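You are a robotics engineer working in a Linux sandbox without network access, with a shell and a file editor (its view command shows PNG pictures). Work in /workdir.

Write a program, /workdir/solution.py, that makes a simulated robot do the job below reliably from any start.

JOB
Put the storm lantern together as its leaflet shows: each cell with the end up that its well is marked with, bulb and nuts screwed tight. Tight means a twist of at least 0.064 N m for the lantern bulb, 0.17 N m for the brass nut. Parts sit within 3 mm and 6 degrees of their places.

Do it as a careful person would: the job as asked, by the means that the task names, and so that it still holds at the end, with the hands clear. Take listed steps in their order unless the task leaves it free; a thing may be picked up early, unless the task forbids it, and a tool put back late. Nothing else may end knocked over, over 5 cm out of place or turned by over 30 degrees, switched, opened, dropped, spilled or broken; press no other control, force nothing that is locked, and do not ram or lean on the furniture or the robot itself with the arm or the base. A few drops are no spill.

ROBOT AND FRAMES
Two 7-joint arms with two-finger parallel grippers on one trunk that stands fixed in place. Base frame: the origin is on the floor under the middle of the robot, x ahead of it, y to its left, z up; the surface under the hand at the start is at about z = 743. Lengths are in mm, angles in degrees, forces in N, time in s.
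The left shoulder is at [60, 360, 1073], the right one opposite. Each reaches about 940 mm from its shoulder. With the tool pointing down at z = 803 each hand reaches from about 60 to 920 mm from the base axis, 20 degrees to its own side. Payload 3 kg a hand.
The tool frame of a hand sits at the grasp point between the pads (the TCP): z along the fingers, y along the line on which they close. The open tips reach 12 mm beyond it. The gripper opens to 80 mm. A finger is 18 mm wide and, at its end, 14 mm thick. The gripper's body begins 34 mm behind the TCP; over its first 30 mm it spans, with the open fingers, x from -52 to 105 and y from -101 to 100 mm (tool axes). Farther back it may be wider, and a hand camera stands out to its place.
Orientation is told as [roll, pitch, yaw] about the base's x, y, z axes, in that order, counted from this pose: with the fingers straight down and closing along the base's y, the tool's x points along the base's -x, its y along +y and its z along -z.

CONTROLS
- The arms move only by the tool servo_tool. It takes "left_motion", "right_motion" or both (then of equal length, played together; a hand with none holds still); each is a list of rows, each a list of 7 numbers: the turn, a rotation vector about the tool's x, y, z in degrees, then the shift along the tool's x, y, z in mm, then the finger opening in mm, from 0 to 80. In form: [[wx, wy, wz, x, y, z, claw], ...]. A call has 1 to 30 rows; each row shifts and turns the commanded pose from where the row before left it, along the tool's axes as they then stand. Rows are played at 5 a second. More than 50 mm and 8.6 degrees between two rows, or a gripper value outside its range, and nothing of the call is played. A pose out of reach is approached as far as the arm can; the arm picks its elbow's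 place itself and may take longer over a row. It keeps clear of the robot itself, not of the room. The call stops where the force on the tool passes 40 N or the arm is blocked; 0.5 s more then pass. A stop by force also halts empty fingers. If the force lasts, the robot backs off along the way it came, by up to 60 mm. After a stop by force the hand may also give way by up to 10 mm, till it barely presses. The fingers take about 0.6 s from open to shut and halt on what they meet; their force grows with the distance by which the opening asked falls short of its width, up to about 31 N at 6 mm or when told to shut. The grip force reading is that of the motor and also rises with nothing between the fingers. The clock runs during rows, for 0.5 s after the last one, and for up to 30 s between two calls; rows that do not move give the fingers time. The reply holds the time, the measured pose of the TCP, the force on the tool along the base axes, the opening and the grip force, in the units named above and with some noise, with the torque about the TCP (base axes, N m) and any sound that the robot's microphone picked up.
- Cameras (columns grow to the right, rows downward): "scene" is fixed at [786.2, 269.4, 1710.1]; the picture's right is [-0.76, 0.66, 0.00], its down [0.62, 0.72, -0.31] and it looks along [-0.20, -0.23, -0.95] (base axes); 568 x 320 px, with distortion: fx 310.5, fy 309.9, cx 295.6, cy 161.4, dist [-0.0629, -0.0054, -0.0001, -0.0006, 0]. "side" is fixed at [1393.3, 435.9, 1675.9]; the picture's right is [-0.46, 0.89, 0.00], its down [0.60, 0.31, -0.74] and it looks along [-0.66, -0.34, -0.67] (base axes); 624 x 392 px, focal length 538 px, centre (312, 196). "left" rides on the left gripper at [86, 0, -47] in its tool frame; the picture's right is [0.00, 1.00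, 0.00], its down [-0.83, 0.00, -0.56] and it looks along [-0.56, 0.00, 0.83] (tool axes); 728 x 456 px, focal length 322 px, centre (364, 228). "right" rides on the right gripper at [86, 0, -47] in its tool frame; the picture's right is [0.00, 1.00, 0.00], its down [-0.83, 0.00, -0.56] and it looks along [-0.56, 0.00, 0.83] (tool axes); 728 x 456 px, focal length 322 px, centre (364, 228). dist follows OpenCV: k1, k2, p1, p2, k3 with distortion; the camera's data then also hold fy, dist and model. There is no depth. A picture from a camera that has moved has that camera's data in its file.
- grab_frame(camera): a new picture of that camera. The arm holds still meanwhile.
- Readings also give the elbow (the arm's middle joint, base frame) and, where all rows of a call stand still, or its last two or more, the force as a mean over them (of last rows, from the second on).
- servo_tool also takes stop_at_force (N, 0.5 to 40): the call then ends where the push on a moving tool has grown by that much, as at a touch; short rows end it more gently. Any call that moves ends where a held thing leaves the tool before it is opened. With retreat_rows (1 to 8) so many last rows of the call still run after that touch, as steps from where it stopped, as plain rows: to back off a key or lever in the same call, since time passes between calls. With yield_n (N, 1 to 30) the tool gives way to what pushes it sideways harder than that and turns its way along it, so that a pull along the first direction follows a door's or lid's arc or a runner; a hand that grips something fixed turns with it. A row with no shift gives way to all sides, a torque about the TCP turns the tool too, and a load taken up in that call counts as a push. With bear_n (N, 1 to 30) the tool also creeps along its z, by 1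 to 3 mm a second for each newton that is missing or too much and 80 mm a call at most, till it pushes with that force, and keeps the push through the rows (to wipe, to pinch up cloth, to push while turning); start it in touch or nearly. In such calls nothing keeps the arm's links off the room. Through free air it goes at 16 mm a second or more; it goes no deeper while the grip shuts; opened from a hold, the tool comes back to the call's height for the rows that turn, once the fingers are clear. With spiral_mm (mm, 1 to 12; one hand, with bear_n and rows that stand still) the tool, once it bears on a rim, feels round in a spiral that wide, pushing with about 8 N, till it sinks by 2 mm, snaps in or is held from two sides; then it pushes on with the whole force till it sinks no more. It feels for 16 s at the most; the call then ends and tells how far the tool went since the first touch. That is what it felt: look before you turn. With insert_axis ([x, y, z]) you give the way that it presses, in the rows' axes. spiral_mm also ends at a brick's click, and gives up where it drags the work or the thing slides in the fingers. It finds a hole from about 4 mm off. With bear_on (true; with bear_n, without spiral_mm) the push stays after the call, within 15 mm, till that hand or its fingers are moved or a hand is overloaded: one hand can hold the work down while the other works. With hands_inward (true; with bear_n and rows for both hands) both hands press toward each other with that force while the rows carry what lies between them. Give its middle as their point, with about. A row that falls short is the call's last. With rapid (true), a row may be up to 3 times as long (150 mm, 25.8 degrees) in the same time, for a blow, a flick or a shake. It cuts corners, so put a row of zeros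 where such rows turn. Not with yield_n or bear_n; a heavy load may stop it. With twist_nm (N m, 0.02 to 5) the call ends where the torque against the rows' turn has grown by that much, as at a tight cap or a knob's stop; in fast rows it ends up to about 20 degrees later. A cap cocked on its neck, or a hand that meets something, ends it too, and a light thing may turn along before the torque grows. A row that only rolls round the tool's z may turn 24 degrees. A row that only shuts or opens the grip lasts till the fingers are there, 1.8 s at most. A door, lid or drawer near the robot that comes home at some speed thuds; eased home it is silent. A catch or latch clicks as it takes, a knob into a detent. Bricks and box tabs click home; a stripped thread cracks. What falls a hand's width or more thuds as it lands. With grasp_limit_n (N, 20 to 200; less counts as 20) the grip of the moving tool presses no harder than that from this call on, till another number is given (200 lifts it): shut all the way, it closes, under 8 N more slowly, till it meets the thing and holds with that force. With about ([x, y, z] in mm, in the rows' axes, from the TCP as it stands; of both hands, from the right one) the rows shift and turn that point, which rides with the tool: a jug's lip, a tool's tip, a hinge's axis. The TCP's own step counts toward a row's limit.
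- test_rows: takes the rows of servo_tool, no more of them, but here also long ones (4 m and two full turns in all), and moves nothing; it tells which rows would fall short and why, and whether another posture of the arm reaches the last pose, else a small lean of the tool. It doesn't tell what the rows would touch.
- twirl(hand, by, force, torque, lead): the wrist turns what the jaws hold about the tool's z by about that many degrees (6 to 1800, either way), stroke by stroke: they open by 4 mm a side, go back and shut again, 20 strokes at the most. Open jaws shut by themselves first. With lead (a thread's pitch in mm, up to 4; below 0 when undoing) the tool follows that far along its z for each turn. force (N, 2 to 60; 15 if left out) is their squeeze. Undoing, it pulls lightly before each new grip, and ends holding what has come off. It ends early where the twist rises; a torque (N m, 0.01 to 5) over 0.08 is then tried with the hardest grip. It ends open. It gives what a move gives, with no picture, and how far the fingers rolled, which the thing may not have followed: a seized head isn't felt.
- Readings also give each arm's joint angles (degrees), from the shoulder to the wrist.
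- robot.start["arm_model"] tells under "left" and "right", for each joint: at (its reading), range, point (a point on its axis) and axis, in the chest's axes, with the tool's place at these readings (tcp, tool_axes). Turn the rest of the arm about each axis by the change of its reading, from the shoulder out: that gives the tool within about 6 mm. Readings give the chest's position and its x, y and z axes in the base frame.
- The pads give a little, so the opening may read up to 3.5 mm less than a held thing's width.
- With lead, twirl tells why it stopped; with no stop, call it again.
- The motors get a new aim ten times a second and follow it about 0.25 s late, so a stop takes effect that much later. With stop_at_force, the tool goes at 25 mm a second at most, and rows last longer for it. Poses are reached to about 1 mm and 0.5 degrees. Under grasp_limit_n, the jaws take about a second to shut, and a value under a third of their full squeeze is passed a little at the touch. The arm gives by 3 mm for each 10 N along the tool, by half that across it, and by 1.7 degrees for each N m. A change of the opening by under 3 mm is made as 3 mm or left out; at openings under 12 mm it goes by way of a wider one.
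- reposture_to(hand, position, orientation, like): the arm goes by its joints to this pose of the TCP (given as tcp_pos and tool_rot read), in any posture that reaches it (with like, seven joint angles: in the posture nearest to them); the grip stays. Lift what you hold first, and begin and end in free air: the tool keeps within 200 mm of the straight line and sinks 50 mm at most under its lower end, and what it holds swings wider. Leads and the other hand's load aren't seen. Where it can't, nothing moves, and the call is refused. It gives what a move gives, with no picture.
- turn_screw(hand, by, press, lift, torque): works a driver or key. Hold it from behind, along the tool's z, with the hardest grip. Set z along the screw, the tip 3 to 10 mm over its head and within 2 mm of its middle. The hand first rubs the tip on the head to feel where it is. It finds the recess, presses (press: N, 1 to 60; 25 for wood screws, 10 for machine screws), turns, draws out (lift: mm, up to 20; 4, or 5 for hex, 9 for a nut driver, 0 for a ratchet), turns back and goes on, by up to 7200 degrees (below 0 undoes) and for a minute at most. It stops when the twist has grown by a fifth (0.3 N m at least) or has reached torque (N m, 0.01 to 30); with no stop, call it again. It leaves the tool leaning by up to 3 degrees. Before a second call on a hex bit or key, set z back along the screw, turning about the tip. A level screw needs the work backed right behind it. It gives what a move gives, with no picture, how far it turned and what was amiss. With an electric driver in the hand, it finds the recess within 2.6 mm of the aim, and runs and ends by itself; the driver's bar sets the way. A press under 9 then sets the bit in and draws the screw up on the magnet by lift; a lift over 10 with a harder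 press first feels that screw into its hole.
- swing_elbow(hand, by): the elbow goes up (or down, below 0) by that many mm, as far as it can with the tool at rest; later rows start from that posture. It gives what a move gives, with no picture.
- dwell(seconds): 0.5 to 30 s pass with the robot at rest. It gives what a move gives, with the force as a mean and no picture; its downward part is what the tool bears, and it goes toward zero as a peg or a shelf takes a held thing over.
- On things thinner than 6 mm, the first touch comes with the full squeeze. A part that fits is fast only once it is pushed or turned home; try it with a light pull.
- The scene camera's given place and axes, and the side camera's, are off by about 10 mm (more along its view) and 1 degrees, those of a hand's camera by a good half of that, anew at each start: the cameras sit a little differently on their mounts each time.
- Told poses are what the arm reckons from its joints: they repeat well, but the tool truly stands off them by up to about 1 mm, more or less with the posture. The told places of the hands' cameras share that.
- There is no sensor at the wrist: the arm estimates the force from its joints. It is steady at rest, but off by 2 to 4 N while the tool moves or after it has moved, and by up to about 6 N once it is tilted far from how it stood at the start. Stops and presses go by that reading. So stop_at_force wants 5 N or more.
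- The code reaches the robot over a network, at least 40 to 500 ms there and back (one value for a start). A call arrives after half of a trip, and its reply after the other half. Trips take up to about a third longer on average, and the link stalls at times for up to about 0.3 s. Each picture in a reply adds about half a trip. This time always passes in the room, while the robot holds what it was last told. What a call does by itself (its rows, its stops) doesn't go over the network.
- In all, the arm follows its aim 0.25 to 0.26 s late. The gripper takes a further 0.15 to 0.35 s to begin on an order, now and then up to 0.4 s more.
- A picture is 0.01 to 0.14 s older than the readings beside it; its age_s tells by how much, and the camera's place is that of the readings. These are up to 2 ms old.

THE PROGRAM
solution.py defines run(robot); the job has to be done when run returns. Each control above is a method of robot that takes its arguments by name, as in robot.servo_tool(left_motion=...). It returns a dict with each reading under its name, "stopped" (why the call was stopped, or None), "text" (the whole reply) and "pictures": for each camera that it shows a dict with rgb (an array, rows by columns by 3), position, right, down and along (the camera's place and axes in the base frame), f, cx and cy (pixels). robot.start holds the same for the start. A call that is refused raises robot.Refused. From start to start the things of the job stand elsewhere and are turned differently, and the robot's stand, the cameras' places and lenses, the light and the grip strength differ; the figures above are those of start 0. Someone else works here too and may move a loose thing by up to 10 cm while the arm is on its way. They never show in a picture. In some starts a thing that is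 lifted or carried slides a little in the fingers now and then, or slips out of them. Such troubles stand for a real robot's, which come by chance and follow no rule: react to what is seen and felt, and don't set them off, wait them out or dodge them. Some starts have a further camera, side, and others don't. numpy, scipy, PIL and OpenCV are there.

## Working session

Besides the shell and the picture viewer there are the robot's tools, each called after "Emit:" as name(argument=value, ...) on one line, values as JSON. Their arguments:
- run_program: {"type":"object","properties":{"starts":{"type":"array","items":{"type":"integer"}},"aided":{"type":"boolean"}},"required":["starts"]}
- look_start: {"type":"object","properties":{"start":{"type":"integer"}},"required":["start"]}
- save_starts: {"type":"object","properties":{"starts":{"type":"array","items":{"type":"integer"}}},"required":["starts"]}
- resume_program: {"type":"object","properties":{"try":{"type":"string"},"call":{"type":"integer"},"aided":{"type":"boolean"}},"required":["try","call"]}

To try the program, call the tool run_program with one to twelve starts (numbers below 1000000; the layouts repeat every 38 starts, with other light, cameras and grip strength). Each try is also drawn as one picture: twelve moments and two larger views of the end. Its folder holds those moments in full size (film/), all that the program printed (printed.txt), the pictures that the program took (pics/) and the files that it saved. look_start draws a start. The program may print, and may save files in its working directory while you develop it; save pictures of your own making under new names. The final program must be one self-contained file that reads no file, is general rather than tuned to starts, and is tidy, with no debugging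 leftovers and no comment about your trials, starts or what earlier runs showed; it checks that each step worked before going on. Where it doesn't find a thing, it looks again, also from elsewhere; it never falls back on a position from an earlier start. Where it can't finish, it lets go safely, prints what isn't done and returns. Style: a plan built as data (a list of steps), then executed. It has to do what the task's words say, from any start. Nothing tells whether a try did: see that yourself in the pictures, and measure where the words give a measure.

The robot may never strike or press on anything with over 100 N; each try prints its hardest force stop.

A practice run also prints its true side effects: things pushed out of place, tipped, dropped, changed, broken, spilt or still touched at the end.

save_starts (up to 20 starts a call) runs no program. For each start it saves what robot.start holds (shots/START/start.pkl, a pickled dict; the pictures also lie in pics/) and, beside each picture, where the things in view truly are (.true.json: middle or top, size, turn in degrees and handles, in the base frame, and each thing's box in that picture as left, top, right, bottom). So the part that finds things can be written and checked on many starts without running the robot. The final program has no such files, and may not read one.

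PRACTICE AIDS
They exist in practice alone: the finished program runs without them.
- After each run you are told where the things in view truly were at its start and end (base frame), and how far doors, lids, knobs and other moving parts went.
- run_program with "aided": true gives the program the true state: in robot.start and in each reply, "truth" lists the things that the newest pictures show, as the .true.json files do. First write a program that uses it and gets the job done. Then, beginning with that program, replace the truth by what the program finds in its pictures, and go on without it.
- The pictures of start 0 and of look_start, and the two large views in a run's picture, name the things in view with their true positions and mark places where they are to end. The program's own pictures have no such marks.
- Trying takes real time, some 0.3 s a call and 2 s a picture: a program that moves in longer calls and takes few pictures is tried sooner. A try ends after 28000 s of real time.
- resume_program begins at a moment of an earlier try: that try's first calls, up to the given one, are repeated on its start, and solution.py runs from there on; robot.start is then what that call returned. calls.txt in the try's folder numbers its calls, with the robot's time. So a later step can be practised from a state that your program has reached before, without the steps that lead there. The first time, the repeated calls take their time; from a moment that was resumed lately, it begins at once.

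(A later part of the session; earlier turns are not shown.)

Emit:
run_program(starts=[0,1,2,3,4,6,7,8,10,11,12,13], aided=true)

```text
start 0: the program ran to its end; ended at 1458 s after 619 calls; force stops 0; side effects: none; picture: runs/024_start0/film.png
truly, at the start (base frame, mm): lantern base middle [562.0, -34.0, 829.0], turned -73.0 degrees; lantern cell middle [792.0, 155.0, 774.0], turned 101.0 degrees; lantern cell middle [731.0, 157.0, 774.0], turned 51.0 degrees; lantern cell middle [765.0, 93.0, 774.0], turned -156.0 degrees; lantern cell middle [745.0, -35.0, 774.0], turned 150.0 degrees; battery lid middle [733.0, -149.0, 765.0], turned -17.0 degrees; reflector cone middle [631.0, 104.0, 751.0], turned -74.0 degrees; lantern globe middle [339.0, 145.0, 781.0], turned 129.0 degrees; lantern hood middle [355.0, -87.0, 770.0], turned 63.0 degrees; lantern bulb middle [442.0, 67.0, 758.0], turned 10.0 degrees; brass nut middle [423.0, 129.0, 751.0], turned 75.0 degrees; brass nut middle [352.0, 65.0, 751.0], turned -94.0 degrees; storm lantern leaflet middle [525.0, -369.0, 873.0], turned 170.0 degrees; spinner crank middle [700.0, -564.0, 1028.0], turned to 0.0 degrees (shut 0.0, open 360.0)
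truly, at the end (base frame, mm): lantern base middle [562.0, -34.0, 829.0], turned -73.0 degrees; lantern cell middle [546.0, -63.0, 780.0], turned 176.0 degrees; lantern cell middle [534.0, -19.0, 780.0], turned -28.0 degrees; lantern cell middle [578.0, -6.0, 780.0], turned -123.0 degrees; lantern cell middle [592.0, -49.0, 780.0], turned -111.0 degrees; battery lid middle [562.0, -34.0, 813.0], turned -73.0 degrees; reflector cone middle [563.0, -33.0, 825.0], turned -27.0 degrees; lantern globe middle [563.0, -33.0, 855.0], turned -69.0 degrees; lantern hood middle [563.0, -34.0, 914.0], turned 107.0 degrees; lantern bulb middle [562.0, -34.0, 850.0], turned -19.0 degrees; brass nut middle [581.0, -93.0, 906.0], turned 107.0 degrees; brass nut middle [544.0, 25.0, 906.0], turned 93.0 degrees; spinner crank middle [700.0, -564.0, 1028.0], turned to 0.0 degrees (shut 0.0, open 360.0); storm lantern leaflet middle [525.0, -369.0, 873.0], turned 170.0 degrees; spinner lid middle [700.0, -730.0, 1073.0], turned -90.0 degrees
truly, parts that move: spinner crank turns from 0 (shut) to 360 (open) degrees: 0 at the start, 0 to 0 on the way, 0 at the end
Trouble as I set the bulb in its socket: the right arm falls short of its goal.
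Trouble as I set the first nut on its rod: it found no way there; nothing moved.
Trouble as I screw the second nut tight: the brass nut does not come tight.
Trouble as I screw the second nut tight: the brass nut does not come tight.
Trouble as I screw the second nut tight: the brass nut does not come tight.
Trouble as I screw the second nut tight: the brass nut does not come tight.
Not done: screw the second nut tight; screw the first nut tight.
real 2827 cpu 67

start 1: the program ran to its end; ended at 1413 s after 627 calls; force stops 0; side effects: none; picture: runs/024_start1/film.png
truly, at the start (base frame, mm): lantern base middle [532.0, -87.0, 829.0], turned 92.0 degrees; lantern cell middle [818.0, 155.0, 774.0], turned 92.0 degrees; lantern cell middle [715.0, 118.0, 774.0], turned -175.0 degrees; lantern cell middle [741.0, 65.0, 774.0], turned -166.0 degrees; lantern cell middle [551.0, 87.0, 774.0], turned 150.0 degrees; battery lid middle [702.0, -57.0, 765.0], turned -155.0 degrees; reflector cone middle [479.0, 29.0, 751.0], turned -166.0 degrees; lantern globe middle [294.0, 105.0, 781.0], turned 111.0 degrees; lantern hood middle [349.0, -99.0, 770.0], turned 27.0 degrees; lantern bulb middle [379.0, 52.0, 758.0], turned 134.0 degrees; brass nut middle [641.0, 127.0, 751.0], turned -113.0 degrees; brass nut middle [642.0, 78.0, 751.0], turned -119.0 degrees; storm lantern leaflet middle [490.0, -384.0, 873.0], turned 178.0 degrees; large tier middle [907.0, 97.0, 756.0], turned 180.0 degrees; largest tier middle [915.0, -123.0, 756.0], turned 180.0 degrees
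truly, at the end (base frame, mm): lantern base middle [531.0, -88.0, 829.0], turned 93.0 degrees; lantern cell middle [509.0, -111.0, 780.0], turned -10.0 degrees; lantern cell middle [555.0, -110.0, 780.0], turned -27.0 degrees; lantern cell middle [554.0, -64.0, 780.0], turned -141.0 degrees; lantern cell middle [508.0, -66.0, 780.0], turned 40.0 degrees; battery lid middle [531.0, -88.0, 813.0], turned 93.0 degrees; reflector cone middle [531.0, -88.0, 825.0], turned -127.0 degrees; lantern globe middle [531.0, -88.0, 855.0], turned 78.0 degrees; lantern hood middle [531.0, -88.0, 914.0], turned -87.0 degrees; lantern bulb middle [531.0, -88.0, 850.0], turned 148.0 degrees; brass nut middle [528.0, -26.0, 906.0], turned -86.0 degrees; brass nut middle [534.0, -150.0, 906.0], turned -59.0 degrees; spinner crank middle [700.0, -564.0, 1028.0], turned to 0.0 degrees (shut 0.0, open 360.0); storm lantern leaflet middle [490.0, -384.0, 873.0], turned 178.0 degrees; spinner lid middle [700.0, -730.0, 1073.0], turned -90.0 degrees
truly, parts that move: spinner crank turns from 0 (shut) to 360 (open) degrees: 0 at the start, 0 to 0 on the way, 0 at the end
Trouble as I set the second nut on its rod: the left arm stopped in row 6 (left hand): the held thing left the tool; the commanded pose is now the measured one.
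Trouble as I screw the second nut tight: the brass nut does not come tight.
Trouble as I screw the second nut tight: the brass nut does not come tight.
Trouble as I screw the second nut tight: the brass nut does not come tight.
Trouble as I screw the second nut tight: the brass nut does not come tight.
Not done: screw the second nut tight; screw the first nut tight.
real 2735 cpu 63

start 2: the program ran to its end; ended at 460 s after 254 calls; force stops 3, the hardest at 96 N; side effects: none; picture: runs/024_start2/film.png
truly, at the start (base frame, mm): lantern base middle [499.0, -63.0, 829.0], turned -17.0 degrees; lantern cell middle [796.0, 126.0, 774.0], turned -99.0 degrees; lantern cell middle [610.0, 157.0, 774.0], turned -119.0 degrees; lantern cell middle [851.0, 45.0, 774.0], turned 8.0 degrees; lantern cell middle [691.0, 130.0, 774.0], turned -131.0 degrees; battery lid middle [721.0, -51.0, 765.0], turned 102.0 degrees; reflector cone middle [412.0, 131.0, 751.0], turned 176.0 degrees; lantern globe middle [333.0, 119.0, 781.0], turned 6.0 degrees; lantern hood middle [333.0, -25.0, 770.0], turned 97.0 degrees; lantern bulb middle [490.0, 73.0, 758.0], turned -170.0 degrees; brass nut middle [487.0, 163.0, 751.0], turned -137.0 degrees; brass nut middle [645.0, 73.0, 751.0], turned 10.0 degrees; storm lantern leaflet middle [664.0, -317.0, 873.0], turned -172.0 degrees; spinner crank middle [700.0, -514.0, 1028.0], turned to 0.0 degrees (shut 0.0, open 360.0); salad oil bottle middle [880.0, -520.0, 999.0], turned 80.0 degrees; salad spinner middle [700.0, -673.0, 980.0], turned 90.0 degrees
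truly, at the end (base frame, mm): lantern base middle [488.0, -63.0, 829.0], turned -26.0 degrees; lantern cell middle [478.0, -32.0, 780.0], turned 49.0 degrees; lantern cell middle [519.0, -53.0, 780.0], turned -25.0 degrees; lantern cell middle [417.0, -345.0, 757.0], turned -26.0 degrees; lantern cell middle [457.0, -74.0, 780.0], turned -47.0 degrees; battery lid middle [721.0, -51.0, 765.0], turned 102.0 degrees; reflector cone middle [412.0, 131.0, 751.0], turned 176.0 degrees; lantern globe middle [333.0, 119.0, 781.0], turned 6.0 degrees; lantern hood middle [333.0, -25.0, 770.0], turned 97.0 degrees; lantern bulb middle [490.0, 73.0, 758.0], turned -170.0 degrees; brass nut middle [487.0, 163.0, 751.0], turned -137.0 degrees; brass nut middle [645.0, 73.0, 751.0], turned 10.0 degrees; spinner crank middle [700.0, -514.0, 1028.0], turned to 0.0 degrees (shut 0.0, open 360.0); spinner lid middle [700.0, -680.0, 1073.0], turned -90.0 degrees; spinner basket middle [700.0, -680.0, 967.0], turned to 0.0 degrees (shut 0.0, open 360.0)
truly, parts that move: spinner crank turns from 0 (shut) to 360 (open) degrees: 0 at the start, 0 to 0 on the way, 0 at the end; spinner basket turns from 0 (shut) to 360 (open) degrees: 0 at the start, 0 to 0 on the way, 0 at the end
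Trouble as I put in a cell with its plus end up: the fingers shut to 49 mm on the cell.
Trouble as I press that cell home: the lantern does not show where it stood.
Trouble as I press that cell home: the lantern does not show where it stood.
Trouble as I put in a cell with its minus end up: the right arm stopped in row 10 (right hand): the held thing left the tool; the commanded pose is now the measured one.
Trouble as I put in a cell with its minus end up: the right arm stopped in row 2 (right hand): the force on the tool passed its limit at 48 N (the readings are from after the stop); the commanded pose is now the measured one.
Trouble as I put in a cell with its minus end up: the right arm stopped in row 4 (right hand): the force on the tool passed its limit at 85 N (the readings are from after the stop); the commanded pose is now the measured one.
Trouble as I put in a cell with its minus end up: the right arm stopped in row 4 (right hand): the force on the tool passed its limit at 96 N (the readings are from after the stop); the commanded pose is now the measured one.
Not done: put in a cell with its minus end up; press that cell home; put on the battery lid; put on the reflector cone; set the bulb in its socket; screw the bulb tight; put on the globe; put on the hood; set the first nut on its rod; run the first nut down; set the second nut on its rod; screw the second nut tight; screw the first nut tight.
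real 740 cpu 56

start 3: the program ran to its end; ended at 1431 s after 623 calls; force stops 0; side effects: none; picture: runs/024_start3/film.png
truly, at the start (base frame, mm): lantern base middle [501.0, -126.0, 829.0], turned -180.0 degrees; lantern cell middle [784.0, 84.0, 774.0], turned 7.0 degrees; lantern cell middle [693.0, 158.0, 774.0], turned 93.0 degrees; lantern cell middle [784.0, 0.0, 774.0], turned -164.0 degrees; lantern cell middle [598.0, 105.0, 774.0], turned 138.0 degrees; battery lid middle [755.0, -151.0, 765.0], turned 102.0 degrees; reflector cone middle [662.0, 21.0, 751.0], turned -79.0 degrees; lantern globe middle [319.0, 31.0, 781.0], turned -12.0 degrees; lantern hood middle [330.0, -150.0, 770.0], turned 65.0 degrees; lantern bulb middle [408.0, 88.0, 758.0], turned -135.0 degrees; brass nut middle [414.0, -17.0, 751.0], turned 113.0 degrees; brass nut middle [295.0, 161.0, 751.0], turned 96.0 degrees; storm lantern leaflet middle [536.0, -383.0, 873.0], turned 173.0 degrees; salad oil bottle middle [880.0, -570.0, 999.0], turned 80.0 degrees
truly, at the end (base frame, mm): lantern base middle [502.0, -126.0, 829.0], turned -179.0 degrees; lantern cell middle [478.0, -103.0, 780.0], turned -62.0 degrees; lantern cell middle [480.0, -149.0, 780.0], turned 40.0 degrees; lantern cell middle [525.0, -149.0, 780.0], turned 156.0 degrees; lantern cell middle [525.0, -102.0, 780.0], turned 25.0 degrees; battery lid middle [502.0, -126.0, 813.0], turned 2.0 degrees; reflector cone middle [502.0, -125.0, 825.0], turned 97.0 degrees; lantern globe middle [502.0, -126.0, 855.0], turned 44.0 degrees; lantern hood middle [502.0, -126.0, 914.0], turned 2.0 degrees; lantern bulb middle [502.0, -126.0, 850.0], turned -125.0 degrees; brass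 nut middle [564.0, -125.0, 906.0], turned 27.0 degrees; brass nut middle [440.0, -127.0, 906.0], turned -92.0 degrees; spinner crank middle [700.0, -564.0, 1028.0], turned to 0.0 degrees (shut 0.0, open 360.0); storm lantern leaflet middle [536.0, -383.0, 873.0], turned 173.0 degrees; spinner lid middle [700.0, -730.0, 1073.0], turned -90.0 degrees
truly, parts that move: spinner crank turns from 0 (shut) to 360 (open) degrees: 0 at the start, 0 to 0 on the way, 0 at the end
Trouble as I put in a cell with its plus end up: the right arm stopped in row 14 (right hand): the held thing left the tool; the commanded pose is now the measured one.
Trouble as I screw the second nut tight: the brass nut does not come tight.
Trouble as I screw the second nut tight: the brass nut does not come tight.
Trouble as I screw the second nut tight: the brass nut does not come tight.
Trouble as I screw the second nut tight: the brass nut does not come tight.
Not done: screw the second nut tight; screw the first nut tight.
real 2714 cpu 67

start 4: the program ran to its end; ended at 556 s after 350 calls; force stops 0; side effects: ln bulb is still touched; picture: runs/024_start4/film.png
truly, at the start (base frame, mm): lantern base middle [621.0, -124.0, 829.0], turned -113.0 degrees; lantern cell middle [830.0, 62.0, 774.0], turned -92.0 degrees; lantern cell middle [779.0, 115.0, 774.0], turned 93.0 degrees; lantern cell middle [896.0, 62.0, 774.0], turned 171.0 degrees; lantern cell middle [613.0, 34.0, 774.0], turned -25.0 degrees; battery lid middle [793.0, -83.0, 765.0], turned 70.0 degrees; reflector cone middle [697.0, 162.0, 751.0], turned -86.0 degrees; lantern globe middle [388.0, 149.0, 781.0], turned 38.0 degrees; lantern hood middle [450.0, 9.0, 770.0], turned -109.0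 degrees; lantern bulb middle [520.0, 148.0, 758.0], turned 63.0 degrees; brass nut middle [694.0, 103.0, 751.0], turned -63.0 degrees; brass nut middle [715.0, 29.0, 751.0], turned 7.0 degrees; storm lantern leaflet middle [731.0, -392.0, 873.0], turned 175.0 degrees; spinner crank middle [800.0, -564.0, 1028.0], turned to 0.0 degrees (shut 0.0, open 360.0)
truly, at the end (base frame, mm): lantern base middle [621.0, -124.0, 829.0], turned -113.0 degrees; lantern cell middle [651.0, -111.0, 780.0], turned 90.0 degrees; lantern cell middle [633.0, -154.0, 780.0], turned 110.0 degrees; lantern cell middle [590.0, -137.0, 780.0], turned -144.0 degrees; lantern cell middle [609.0, -94.0, 780.0], turned 88.0 degrees; battery lid middle [621.0, -124.0, 813.0], turned -113.0 degrees; reflector cone middle [621.0, -125.0, 825.0], turned 146.0 degrees; lantern globe middle [388.0, 149.0, 781.0], turned 38.0 degrees; lantern hood middle [450.0, 9.0, 770.0], turned -109.0 degrees; lantern bulb middle [508.0, 17.0, 1143.0], turned 153.0 degrees; brass nut middle [694.0, 103.0, 751.0], turned -63.0 degrees; brass nut middle [715.0, 29.0, 751.0], turned 7.0 degrees
truly, parts that move: spinner crank turns from 0 (shut) to 360 (open) degrees: 0 at the start, 0 to 0 on the way, 0 at the end
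Trouble as I put in a cell with its plus end up: the left arm stopped in row 8 (left hand): the held thing left the tool; the commanded pose is now the measured one.
Trouble as I set the bulb in its socket: no clear way for the left arm.
Trouble as I set the bulb in its socket: no clear way for the left arm.
Trouble as I set the bulb in its socket: no clear way for the left arm.
Trouble as I set the bulb in its socket: no clear way for the left arm.
Trouble as I take the hands clear: no clear way for the left arm.
Trouble as I take the hands clear: no clear way for the left arm.
Trouble as I take the hands clear: no clear way for the left arm.
Trouble as I take the hands clear: no clear way for the left arm.
Not done: set the bulb in its socket; screw the bulb tight; put on the globe; put on the hood; set the first nut on its rod; run the first nut down; set the second nut on its rod; screw the second nut tight; screw the first nut tight.
real 903 cpu 52

start 6: the program ran to its end; ended at 382 s after 223 calls; force stops 0; side effects: ln cell on the floor; picture: runs/024_start6/film.png
truly, at the start (base frame, mm): lantern base middle [578.0, -148.0, 829.0], turned 121.0 degrees; lantern cell middle [725.0, 33.0, 774.0], turned -147.0 degrees; lantern cell middle [402.0, 31.0, 774.0], turned 66.0 degrees; lantern cell middle [813.0, 70.0, 774.0], turned -65.0 degrees; lantern cell middle [650.0, 3.0, 774.0], turned 151.0 degrees; battery lid middle [757.0, -114.0, 765.0], turned -30.0 degrees; reflector cone middle [717.0, 110.0, 751.0], turned -148.0 degrees; lantern globe middle [303.0, 67.0, 781.0], turned -111.0 degrees; lantern hood middle [386.0, -147.0, 770.0], turned -110.0 degrees; lantern bulb middle [571.0, 148.0, 758.0], turned 66.0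 degrees; brass nut middle [356.0, 162.0, 751.0], turned -157.0 degrees; brass nut middle [534.0, -3.0, 751.0], turned -146.0 degrees; storm lantern leaflet middle [646.0, -386.0, 873.0], turned -172.0 degrees; spinner crank middle [750.0, -564.0, 1028.0], turned to 0.0 degrees (shut 0.0, open 360.0)
truly, at the end (base frame, mm): lantern base middle [578.0, -148.0, 829.0], turned 122.0 degrees; lantern cell middle [586.0, -116.0, 780.0], turned -131.0 degrees; lantern cell middle [546.0, -140.0, 780.0], turned -2.0 degrees; lantern cell middle [684.0, 324.0, 17.0], turned -39.0 degrees; lantern cell middle [610.0, -156.0, 780.0], turned -101.0 degrees; battery lid middle [757.0, -114.0, 765.0], turned -30.0 degrees; reflector cone middle [717.0, 110.0, 751.0], turned -148.0 degrees; lantern globe middle [303.0, 67.0, 781.0], turned -111.0 degrees; lantern hood middle [386.0, -147.0, 770.0], turned -110.0 degrees; lantern bulb middle [625.0, 144.0, 758.0], turned -18.0 degrees; brass nut middle [356.0, 162.0, 751.0], turned -157.0 degrees; brass nut middle [535.0, -5.0, 751.0], turned -145.0 degrees; spinner crank middle [750.0, -564.0, 1028.0], turned to 0.0 degrees (shut 0.0, open 360.0)
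truly, parts that move: spinner crank turns from 0 (shut) to 360 (open) degrees: 0 at the start, 0 to 0 on the way, 0 at the end
Trouble as I put in a cell with its minus end up: the left arm stopped (right hand): the held thing left the tool; the commanded pose is now the measured one.
Trouble as I put in a cell with its minus end up: no clear way for the left arm.
Trouble as I put in a cell with its minus end up: no clear way for the left arm.
Trouble as I put in a cell with its minus end up: no clear way for the left arm.
Not done: put in a cell with its minus end up; press that cell home; put on the battery lid; put on the reflector cone; set the bulb in its socket; screw the bulb tight; put on the globe; put on the hood; set the first nut on its rod; run the first nut down; set the second nut on its rod; screw the second nut tight; screw the first nut tight.
real 594 cpu 44

start 7: the program ran to its end; ended at 598 s after 322 calls; force stops 0; side effects: ln lid is still touched; picture: runs/024_start7/film.png
truly, at the start (base frame, mm): lantern base middle [642.0, -23.0, 829.0], turned -91.0 degrees; lantern cell middle [868.0, 191.0, 774.0], turned -134.0 degrees; lantern cell middle [805.0, 120.0, 774.0], turned -44.0 degrees; lantern cell middle [872.0, 76.0, 774.0], turned 80.0 degrees; lantern cell middle [737.0, 110.0, 774.0], turned -66.0 degrees; battery lid middle [791.0, -37.0, 765.0], turned -179.0 degrees; reflector cone middle [623.0, 173.0, 751.0], turned 178.0 degrees; lantern globe middle [328.0, 161.0, 781.0], turned -179.0 degrees; lantern hood middle [408.0, -2.0, 770.0], turned -134.0 degrees; lantern bulb middle [655.0, 97.0, 758.0], turned -102.0 degrees; brass nut middle [686.0, 221.0, 750.0], turned 33.0 degrees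; brass nut middle [540.0, 108.0, 751.0], turned 137.0 degrees; storm lantern leaflet middle [696.0, -329.0, 873.0], turned -169.0 degrees; spinner crank middle [750.0, -514.0, 1028.0], turned to 0.0 degrees (shut 0.0, open 360.0)
truly, at the end (base frame, mm): lantern base middle [642.0, -23.0, 829.0], turned -91.0 degrees; lantern cell middle [666.0, -1.0, 780.0], turned 19.0 degrees; lantern cell middle [666.0, -47.0, 780.0], turned -6.0 degrees; lantern cell middle [620.0, -46.0, 780.0], turned 86.0 degrees; lantern cell middle [620.0, 0.0, 780.0], turned -167.0 degrees; battery lid middle [705.0, -103.0, 976.0], turned 89.0 degrees; reflector cone middle [623.0, 173.0, 751.0], turned 178.0 degrees; lantern globe middle [328.0, 161.0, 781.0], turned -179.0 degrees; lantern hood middle [408.0, -2.0, 770.0], turned -134.0 degrees; lantern bulb middle [655.0, 97.0, 758.0], turned -102.0 degrees; brass nut middle [686.0, 221.0, 750.0], turned 33.0 degrees; brass nut middle [540.0, 108.0, 751.0], turned 137.0 degrees; storm lantern leaflet middle [696.0, -329.0, 873.0], turned -169.0 degrees; largest tier middle [965.0, -73.0, 756.0], turned 180.0 degrees; spinner crank middle [750.0, -514.0, 1028.0], turned to 0.0 degrees (shut 0.0, open 360.0); large tier middle [957.0, 147.0, 756.0], turned 180.0 degrees
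truly, parts that move: spinner crank turns from 0 (shut) to 360 (open) degrees: 0 at the start, 0 to 0 on the way, 0 at the end
Trouble as I put in a cell with its plus end up: the fingers shut to 49 mm on the cell.
Trouble as I put in a cell with its minus end up: the cell sticks 33 mm above its seat.
Trouble as I put on the battery lid: the left arm falls short of its goal.
Trouble as I put on the battery lid: no clear way for the left arm.
Trouble as I put on the battery lid: no clear way for the left arm.
Trouble as I put on the battery lid: no clear way for the left arm.
Trouble as I take the hands clear: no clear way for the left arm.
Trouble as I take the hands clear: no clear way for the left arm.
Trouble as I take the hands clear: no clear way for the left arm.
Trouble as I take the hands clear: no clear way for the left arm.
Not done: put on the battery lid; put on the reflector cone; set the bulb in its socket; screw the bulb tight; put on the globe; put on the hood; set the first nut on its rod; run the first nut down; set the second nut on its rod; screw the second nut tight; screw the first nut tight.
real 911 cpu 56

start 8: the program ran to its end; ended at 419 s after 239 calls; force stops 0; side effects: none; picture: runs/024_start8/film.png
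truly, at the start (base frame, mm): lantern base middle [618.0, 82.0, 829.0], turned -6.0 degrees; lantern cell middle [796.0, 203.0, 774.0], turned 157.0 degrees; lantern cell middle [628.0, 206.0, 774.0], turned 6.0 degrees; lantern cell middle [774.0, 85.0, 774.0], turned -95.0 degrees; lantern cell middle [636.0, -87.0, 774.0], turned 10.0 degrees; battery lid middle [781.0, -64.0, 765.0], turned 174.0 degrees; reflector cone middle [550.0, -96.0, 751.0], turned 38.0 degrees; lantern globe middle [347.0, 118.0, 781.0], turned -162.0 degrees; lantern hood middle [389.0, -23.0, 770.0], turned -86.0 degrees; lantern bulb middle [492.0, 66.0, 758.0], turned 61.0 degrees; brass nut middle [415.0, 193.0, 751.0], turned 34.0 degrees; brass nut middle [484.0, -37.0, 751.0], turned 13.0 degrees; storm lantern leaflet middle [586.0, -326.0, 873.0], turned 168.0 degrees; spinner crank middle [750.0, -514.0, 1028.0], turned to 0.0 degrees (shut 0.0, open 360.0)
truly, at the end (base frame, mm): lantern base middle [618.0, 82.0, 829.0], turned -6.0 degrees; lantern cell middle [597.0, 107.0, 780.0], turned 7.0 degrees; lantern cell middle [593.0, 61.0, 780.0], turned -54.0 degrees; lantern cell middle [638.0, 56.0, 780.0], turned 80.0 degrees; lantern cell middle [643.0, 102.0, 780.0], turned 175.0 degrees; battery lid middle [760.0, -29.0, 765.0], turned 60.0 degrees; reflector cone middle [550.0, -96.0, 751.0], turned 38.0 degrees; lantern globe middle [347.0, 118.0, 781.0], turned -162.0 degrees; lantern hood middle [389.0, -23.0, 770.0], turned -86.0 degrees; lantern bulb middle [492.0, 66.0, 758.0], turned 61.0 degrees; brass nut middle [415.0, 193.0, 751.0], turned 34.0 degrees; brass nut middle [484.0, -37.0, 751.0], turned 13.0 degrees; spinner crank middle [750.0, -514.0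, 1028.0], turned to 0.0 degrees (shut 0.0, open 360.0)
truly, parts that move: spinner crank turns from 0 (shut) to 360 (open) degrees: 0 at the start, 0 to 0 on the way, 0 at the end
Trouble as I put on the battery lid: no clear way for the right arm.
Trouble as I put on the battery lid: no clear way for the right arm.
Trouble as I put on the battery lid: no clear way for the right arm.
Trouble as I put on the battery lid: no clear way for the right arm.
Not done: put on the battery lid; put on the reflector cone; set the bulb in its socket; screw the bulb tight; put on the globe; put on the hood; set the first nut on its rod; run the first nut down; set the second nut on its rod; screw the second nut tight; screw the first nut tight.
real 713 cpu 49

start 10: the program ran to its end; ended at 626 s after 334 calls; force stops 2, the hardest at 210 N; side effects: none; picture: runs/024_start10/film.png
truly, at the start (base frame, mm): lantern base middle [535.0, -58.0, 829.0], turned 104.0 degrees; lantern cell middle [759.0, 110.0, 774.0], turned 144.0 degrees; lantern cell middle [412.0, 206.0, 774.0], turned 10.0 degrees; lantern cell middle [820.0, 118.0, 774.0], turned 107.0 degrees; lantern cell middle [678.0, 50.0, 774.0], turned 142.0 degrees; battery lid middle [722.0, -70.0, 765.0], turned 29.0 degrees; reflector cone middle [644.0, 165.0, 751.0], turned -68.0 degrees; lantern globe middle [490.0, 120.0, 781.0], turned 60.0 degrees; lantern hood middle [326.0, -49.0, 770.0], turned -63.0 degrees; lantern bulb middle [600.0, 79.0, 758.0], turned -10.0 degrees; brass nut middle [299.0, 166.0, 751.0], turned 86.0 degrees; brass nut middle [291.0, 98.0, 751.0], turned 32.0 degrees; storm lantern leaflet middle [650.0, -321.0, 873.0], turned -171.0 degrees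; spinner crank middle [700.0, -514.0, 1028.0], turned to 0.0 degrees (shut 0.0, open 360.0)
truly, at the end (base frame, mm): lantern base middle [535.0, -58.0, 829.0], turned 103.0 degrees; lantern cell middle [552.0, -30.0, 780.0], turned -76.0 degrees; lantern cell middle [563.0, -75.0, 780.0], turned 46.0 degrees; lantern cell middle [518.0, -86.0, 780.0], turned -44.0 degrees; lantern cell middle [508.0, -41.0, 780.0], turned 54.0 degrees; battery lid middle [536.0, -58.0, 813.0], turned -77.0 degrees; reflector cone middle [472.0, 27.0, 751.0], turned 64.0 degrees; lantern globe middle [491.0, 120.0, 781.0], turned 60.0 degrees; lantern hood middle [326.0, -49.0, 770.0], turned -63.0 degrees; lantern bulb middle [600.0, 79.0, 758.0], turned -10.0 degrees; brass nut middle [299.0, 166.0, 751.0], turned 86.0 degrees; brass nut middle [291.0, 98.0, 751.0], turned 32.0 degrees; spinner crank middle [700.0, -514.0, 1028.0], turned to 0.0 degrees (shut 0.0, open 360.0); spinner lid middle [700.0, -680.0, 1073.0], turned -90.0 degrees; storm lantern leaflet middle [650.0, -321.0, 873.0], turned -171.0 degrees; spinner basket middle [700.0, -680.0, 967.0], turned to 0.0 degrees (shut 0.0, open 360.0)
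truly, parts that move: spinner crank turns from 0 (shut) to 360 (open) degrees: 0 at the start, 0 to 0 on the way, 0 at the end; spinner basket turns from 0 (shut) to 360 (open) degrees: 0 at the start, 0 to 0 on the way, 0 at the end
Trouble as I put on the reflector cone: it does not show how the reflector cone sits in the fingers.
Trouble as I put on the reflector cone: the right hand cannot get at the reflector cone.
Trouble as I put on the reflector cone: the right hand cannot get at the reflector cone.
Trouble as I put on the reflector cone: the right hand cannot get at the reflector cone.
Trouble as I take the hands clear: the left arm stopped in row 2 (left hand): the force on the tool passed its limit at 210 N (the readings are from after the stop); the commanded pose is now the measured one.
Trouble as I take the hands clear: the left arm stopped in row 2 (left hand): the force on the tool passed its limit at 153 N (the readings are from after the stop); the commanded pose is now the measured one.
Trouble as I take the hands clear: it does not show how the reflector cone sits in the fingers.
Trouble as I take the hands clear: the left arm stopped in row 7 (left hand): the held thing left the tool; the commanded pose is now the measured one.
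Not done: put on the reflector cone; set the bulb in its socket; screw the bulb tight; put on the globe; put on the hood; set the first nut on its rod; run the first nut down; set the second nut on its rod; screw the second nut tight; screw the first nut tight.
real 1008 cpu 57

start 11: the program ran to its end; ended at 931 s after 447 calls; force stops 0; side effects: ln hood is still touched; picture: runs/024_start11/film.png
truly, at the start (base frame, mm): lantern base middle [568.0, -211.0, 829.0], turned 162.0 degrees; lantern cell middle [802.0, 17.0, 774.0], turned 112.0 degrees; lantern cell middle [700.0, 53.0, 774.0], turned 145.0 degrees; lantern cell middle [868.0, -109.0, 774.0], turned 141.0 degrees; lantern cell middle [677.0, -51.0, 774.0], turned -19.0 degrees; battery lid middle [750.0, -236.0, 765.0], turned -126.0 degrees; reflector cone middle [426.0, -48.0, 751.0], turned 69.0 degrees; lantern globe middle [332.0, 28.0, 781.0], turned -165.0 degrees; lantern hood middle [389.0, -182.0, 770.0], turned 180.0 degrees; lantern bulb middle [438.0, 28.0, 758.0], turned -80.0 degrees; brass nut middle [561.0, -26.0, 751.0], turned 89.0 degrees; brass nut middle [543.0, -83.0, 751.0], turned 140.0 degrees; storm lantern leaflet middle [539.0, -476.0, 873.0], turned 174.0 degrees; spinner crank middle [750.0, -664.0, 1028.0], turned to 0.0 degrees (shut 0.0, open 360.0)
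truly, at the end (base frame, mm): lantern base middle [568.0, -211.0, 829.0], turned 162.0 degrees; lantern cell middle [554.0, -182.0, 780.0], turned 9.0 degrees; lantern cell middle [597.0, -197.0, 780.0], turned -108.0 degrees; lantern cell middle [582.0, -240.0, 780.0], turned 91.0 degrees; lantern cell middle [539.0, -226.0, 780.0], turned -47.0 degrees; battery lid middle [568.0, -211.0, 813.0], turned -18.0 degrees; reflector cone middle [568.0, -212.0, 825.0], turned -37.0 degrees; lantern globe middle [569.0, -212.0, 855.0], turned -147.0 degrees; lantern hood middle [546.0, -270.0, 975.0], turned 162.0 degrees; lantern bulb middle [568.0, -211.0, 850.0], turned -158.0 degrees; brass nut middle [561.0, -26.0, 751.0], turned 89.0 degrees; brass nut middle [543.0, -83.0, 751.0], turned 140.0 degrees; storm lantern leaflet middle [539.0, -476.0, 873.0], turned 174.0 degrees; spinner crank middle [750.0, -664.0, 1028.0], turned to 0.0 degrees (shut 0.0, open 360.0)
truly, parts that move: spinner crank turns from 0 (shut) to 360 (open) degrees: 0 at the start, 0 to 0 on the way, 0 at the end
Trouble as I put on the hood: the left arm falls short of its goal.
Trouble as I put on the hood: no clear way for the left arm.
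Trouble as I put on the hood: no clear way for the left arm.
Trouble as I put on the hood: no clear way for the left arm.
Trouble as I take the hands clear: no clear way for the left arm.
Trouble as I take the hands clear: no clear way for the left arm.
Trouble as I take the hands clear: no clear way for the left arm.
Trouble as I take the hands clear: no clear way for the left arm.
Not done: put on the hood; set the first nut on its rod; run the first nut down; set the second nut on its rod; screw the second nut tight; screw the first nut tight.
real 1463 cpu 63

start 12: the program ran to its end; ended at 1408 s after 598 calls; force stops 0; side effects: none; picture: runs/024_start12/film.png
truly, at the start (base frame, mm): lantern base middle [595.0, -105.0, 829.0], turned -79.0 degrees; lantern cell middle [754.0, 96.0, 774.0], turned 81.0 degrees; lantern cell middle [784.0, 180.0, 772.0], turned 158.0 degrees; lantern cell middle [839.0, -17.0, 774.0], turned -52.0 degrees; lantern cell middle [695.0, 38.0, 774.0], turned 155.0 degrees; battery lid middle [733.0, -102.0, 765.0], turned -99.0 degrees; reflector cone middle [485.0, -72.0, 751.0], turned 130.0 degrees; lantern globe middle [332.0, 32.0, 781.0], turned 156.0 degrees; lantern hood middle [355.0, -119.0, 770.0], turned 68.0 degrees; lantern bulb middle [536.0, 101.0, 758.0], turned -166.0 degrees; brass nut middle [459.0, 79.0, 751.0], turned -27.0 degrees; brass nut middle [256.0, 9.0, 751.0], turned 169.0 degrees; storm lantern leaflet middle [613.0, -380.0, 873.0], turned -173.0 degrees; spinner crank middle [700.0, -564.0, 1028.0], turned to 0.0 degrees (shut 0.0, open 360.0); lid middle [880.0, -570.0, 1093.0], turned 80.0 degrees; salad oil bottle middle [880.0, -570.0, 999.0], turned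 80.0 degrees
truly, at the end (base frame, mm): lantern base middle [594.0, -105.0, 829.0], turned -79.0 degrees; lantern cell middle [621.0, -123.0, 780.0], turned 130.0 degrees; lantern cell middle [613.0, -78.0, 780.0], turned 159.0 degrees; lantern cell middle [576.0, -131.0, 780.0], turned 111.0 degrees; lantern cell middle [568.0, -87.0, 780.0], turned 160.0 degrees; battery lid middle [595.0, -105.0, 813.0], turned -79.0 degrees; reflector cone middle [594.0, -105.0, 825.0], turned -140.0 degrees; lantern globe middle [595.0, -105.0, 855.0], turned 97.0 degrees; lantern hood middle [595.0, -105.0, 914.0], turned 101.0 degrees; lantern bulb middle [595.0, -105.0, 850.0], turned -21.0 degrees; brass nut middle [583.0, -44.0, 906.0], turned -70.0 degrees; brass nut middle [606.0, -166.0, 906.0], turned 63.0 degrees; spinner crank middle [700.0, -564.0, 1028.0], turned to 0.0 degrees (shut 0.0, open 360.0); spinner lid middle [700.0, -730.0, 1073.0], turned -90.0 degrees
truly, parts that move: spinner crank turns from 0 (shut) to 360 (open) degrees: 0 at the start, 0 to 0 on the way, 0 at the end
Trouble as I screw the second nut tight: the brass nut does not come tight.
Trouble as I screw the second nut tight: the brass nut does not come tight.
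Trouble as I screw the second nut tight: the brass nut does not come tight.
Trouble as I screw the second nut tight: the brass nut does not come tight.
Not done: screw the second nut tight; screw the first nut tight.
real 2763 cpu 61

start 13: the program ran to its end; ended at 557 s after 329 calls; force stops 1, the hardest at 40 N; side effects: none; picture: runs/024_start13/film.png
truly, at the start (base frame, mm): lantern base middle [578.0, -145.0, 829.0], turned 150.0 degrees; lantern cell middle [806.0, 97.0, 774.0], turned 149.0 degrees; lantern cell middle [623.0, 29.0, 774.0], turned 37.0 degrees; lantern cell middle [833.0, -213.0, 774.0], turned -131.0 degrees; lantern cell middle [790.0, -15.0, 774.0], turned 97.0 degrees; battery lid middle [788.0, -109.0, 765.0], turned -175.0 degrees; reflector cone middle [696.0, 27.0, 751.0], turned 127.0 degrees; lantern globe middle [395.0, 17.0, 781.0], turned 174.0 degrees; lantern hood middle [346.0, -121.0, 770.0], turned -119.0 degrees; lantern bulb middle [520.0, -24.0, 758.0], turned -162.0 degrees; brass nut middle [542.0, 68.0, 751.0], turned 103.0 degrees; brass nut middle [405.0, 91.0, 751.0], turned -147.0 degrees; storm lantern leaflet middle [575.0, -421.0, 873.0], turned -173.0 degrees; spinner crank middle [750.0, -614.0, 1028.0], turned to 0.0 degrees (shut 0.0, open 360.0); salad oil bottle middle [930.0, -620.0, 999.0], turned 80.0 degrees
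truly, at the end (base frame, mm): lantern base middle [578.0, -145.0, 829.0], turned 150.0 degrees; lantern cell middle [570.0, -113.0, 780.0], turned 156.0 degrees; lantern cell middle [547.0, -154.0, 780.0], turned -3.0 degrees; lantern cell middle [610.0, -136.0, 780.0], turned 9.0 degrees; lantern cell middle [586.0, -176.0, 780.0], turned -137.0 degrees; battery lid middle [578.0, -144.0, 813.0], turned 150.0 degrees; reflector cone middle [579.0, -143.0, 825.0], turned 82.0 degrees; lantern globe middle [395.0, 17.0, 781.0], turned 174.0 degrees; lantern hood middle [346.0, -121.0, 770.0], turned -119.0 degrees; lantern bulb middle [480.0, -31.0, 758.0], turned 0.0 degrees; brass nut middle [542.0, 68.0, 751.0], turned 103.0 degrees; brass nut middle [405.0, 91.0, 751.0], turned -147.0 degrees; storm lantern leaflet middle [575.0, -421.0, 873.0], turned -173.0 degrees; spinner crank middle [750.0, -614.0, 1028.0], turned to 0.0 degrees (shut 0.0, open 360.0)
truly, parts that move: spinner crank turns from 0 (shut) to 360 (open) degrees: 0 at the start, 0 to 0 on the way, 0 at the end
Trouble as I set the bulb in its socket: the left arm stopped in row 2 (left hand): the force on the tool passed its limit at 40 N (the readings are from after the stop); the commanded pose is now the measured one.
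Trouble as I set the bulb in its socket: the bulb cannot be passed on as it is held.
Trouble as I set the bulb in its socket: the fingers met something on their way to the bulb.
Trouble as I set the bulb in its socket: the fingers met something on their way to the bulb.
Not done: set the bulb in its socket; screw the bulb tight; put on the globe; put on the hood; set the first nut on its rod; run the first nut down; set the second nut on its rod; screw the second nut tight; screw the first nut tight.
real 897 cpu 59
```

```bash
cd /workdir/runs; sed -n '/set the second nut/,$p' 024_start3/log.txt | grep -E 'twirl|STEP|run on|TROUBLE' | cut -c1-260 | head -60
```

```text
1038 #120 STEP set the second nut on its rod k16 call 493
1076 #126 run on 5.79 [2.6 1.  1.6] None
1078 #126 STEP screw the second nut tight k17 call 519
1088 #126 twirl 128 128.0 False 0.36 [ 0.4  -1.31 26.25] [ 0.9 -0.3  0.4] 93.3 
1100 #126 twirl 128 128.0 False 0.71 [ 0.3  -1.21 26.05] [0.8 0.8 3.4] 93.1 
1112 #126 twirl 128 128.0 False 1.07 [ 0.3  -1.11 25.65] [1.4 0.  2. ] 93.5 
1125 #126 twirl 128 128.0 False 1.42 [-0.18 -0.5  26.15] [0.6 0.1 1.7] 93.5 
1139 #126 twirl 128 128.0 False 1.78 [ 0.21 -0.61 25.75] [-0.5  0.2 -0.3] 92.9 
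1151 #126 twirl 128 128.0 False 2.13 [-0.08 -0.3  25.45] [ 1.4 -0.6  1. ] 92.8 
1163 #126 twirl 128 128.0 False 2.49 [ 0.11 -0.71 25.05] [-0.7 -1.7  2.9] 93.7 
1175 #126 twirl 128 128.0 False 2.84 [ 1.000e-02 -5.100e-01  2.465e+01] [ 1.2 -1.2  1.1] 93.4 
1188 #126 twirl 128 128.0 False 3.2 [ 0.11 -0.61 24.35] [ 0.1 -0.6  0.4] 93.0 
1200 #126 twirl 128 128.0 False 3.56 [-0.09 -0.41 24.05] [ 0.3 -0.6  2.9] 92.9 
1212 #126 twirl 128 128.0 False 3.91 [ 0.   -0.61 23.75] [-0.1 -0.6  2.2] 93.4 
1224 #126 twirl 128 128.0 False 4.27 [-0.2  -0.61 23.15] [ 2.7 -1.5  1.2] 92.9 
1236 #126 twirl 128 128.0 False 4.62 [-0.2  -0.71 22.75] [1.3 0.9 4. ] 93.0 
1249 #127 twirl 128 128.0 False 4.98 [-0.   -0.61 22.45] [0.7 0.1 2.5] 93.4 [('hood', 1.0, 914.0, 0), (' nut', 32.0, 906.0, 0), (' nut', 0.0, 907.0, 0)]
1261 #128 twirl 128 128.0 False 5.33 [-0.1  -0.41 21.95] [ 1.5 -0.1  1.1] 93.5 [('hood', 1.0, 914.0, 0), (' nut', 32.0, 906.0, 0), (' nut', -128.0, 907.0, 0)]
1274 #129 twirl 128 128.0 False 5.69 [-1.000e-02 -9.100e-01  2.155e+01] [-0.4  0.6  1.3] 93.0 [('hood', 1.0, 914.0, 0), (' nut', 32.0, 906.0, 0), (' nut', 104.0, 906.0, 0)]
1286 #130 twirl 128 128.0 False 6.04 [-1.000e-02 -7.100e-01  2.155e+01] [0.8 0.8 1.2] 93.3 [('hood', 1.0, 914.0, 0), (' nut', 32.0, 906.0, 0), (' nut', -24.0, 906.0, 0)]
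1299 #131 twirl 128 128.0 False 6.4 [-0.2  -0.51 21.45] [ 0.8 -0.7  1. ] 93.5 [('hood', 2.0, 914.0, 0), (' nut', 32.0, 906.0, 0), (' nut', -80.0, 906.0, 0)]
1313 #132 twirl 128 128.0 False 6.76 [-1.000e-02 -9.100e-01  2.145e+01] [ 2.4 -0.7  2.4] 93.0 [('hood', 2.0, 914.0, 0), (' nut', 32.0, 906.0, 0), (' nut', -82.0, 906.0, 0)]
1329 #133 twirl 128 128.0 False 7.11 [-0.21 -0.71 21.65] [-0.6 -1.3  5.1] 93.3 [('hood', 2.0, 914.0, 0), (' nut', 30.0, 906.0, 0), (' nut', -85.0, 906.0, 0)]
1345 #134 twirl 128 128.0 False 7.47 [ 0.28 -1.22 21.65] [ 0.3 -0.2  3.4] 92.0 [('hood', 2.0, 914.0, 0), (' nut', 29.0, 906.0, 0), (' nut', -87.0, 906.0, 0)]
1358 #135 twirl 128 128.0 False 7.82 [-0.2  -0.41 21.35] [ 0.4 -0.1  2.6] 93.5 [('hood', 2.0, 914.0, 0), (' nut', 29.0, 906.0, 0), (' nut', -89.0, 906.0, 0)]
1371 #136 twirl 128 128.0 False 8.18 [ 1.1  -0.24 21.65] [ 0.  -1.   3.8] 93.6 [('hood', 2.0, 914.0, 0), (' nut', 28.0, 906.0, 0), (' nut', -90.0, 906.0, 0)]
1385 #137 twirl 128 128.0 False 8.53 [-0.49  0.3  21.15] [ 1.2 -1.8 -0.4] 93.4 [('hood', 2.0, 914.0, 0), (' nut', 27.0, 906.0, 0), (' nut', -92.0, 906.0, 0)]
1385 #137 TROUBLE the brass nut does not come tight @ tighten:1698 < attempt:1778
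1400 #140 TROUBLE the brass nut does not come tight @ tighten:1698 < attempt:1778
1413 #143 TROUBLE the brass nut does not come tight @ tighten:1698 < attempt:1778
1423 #146 TROUBLE the brass nut does not come tight @ tighten:1698 < attempt:1778
```

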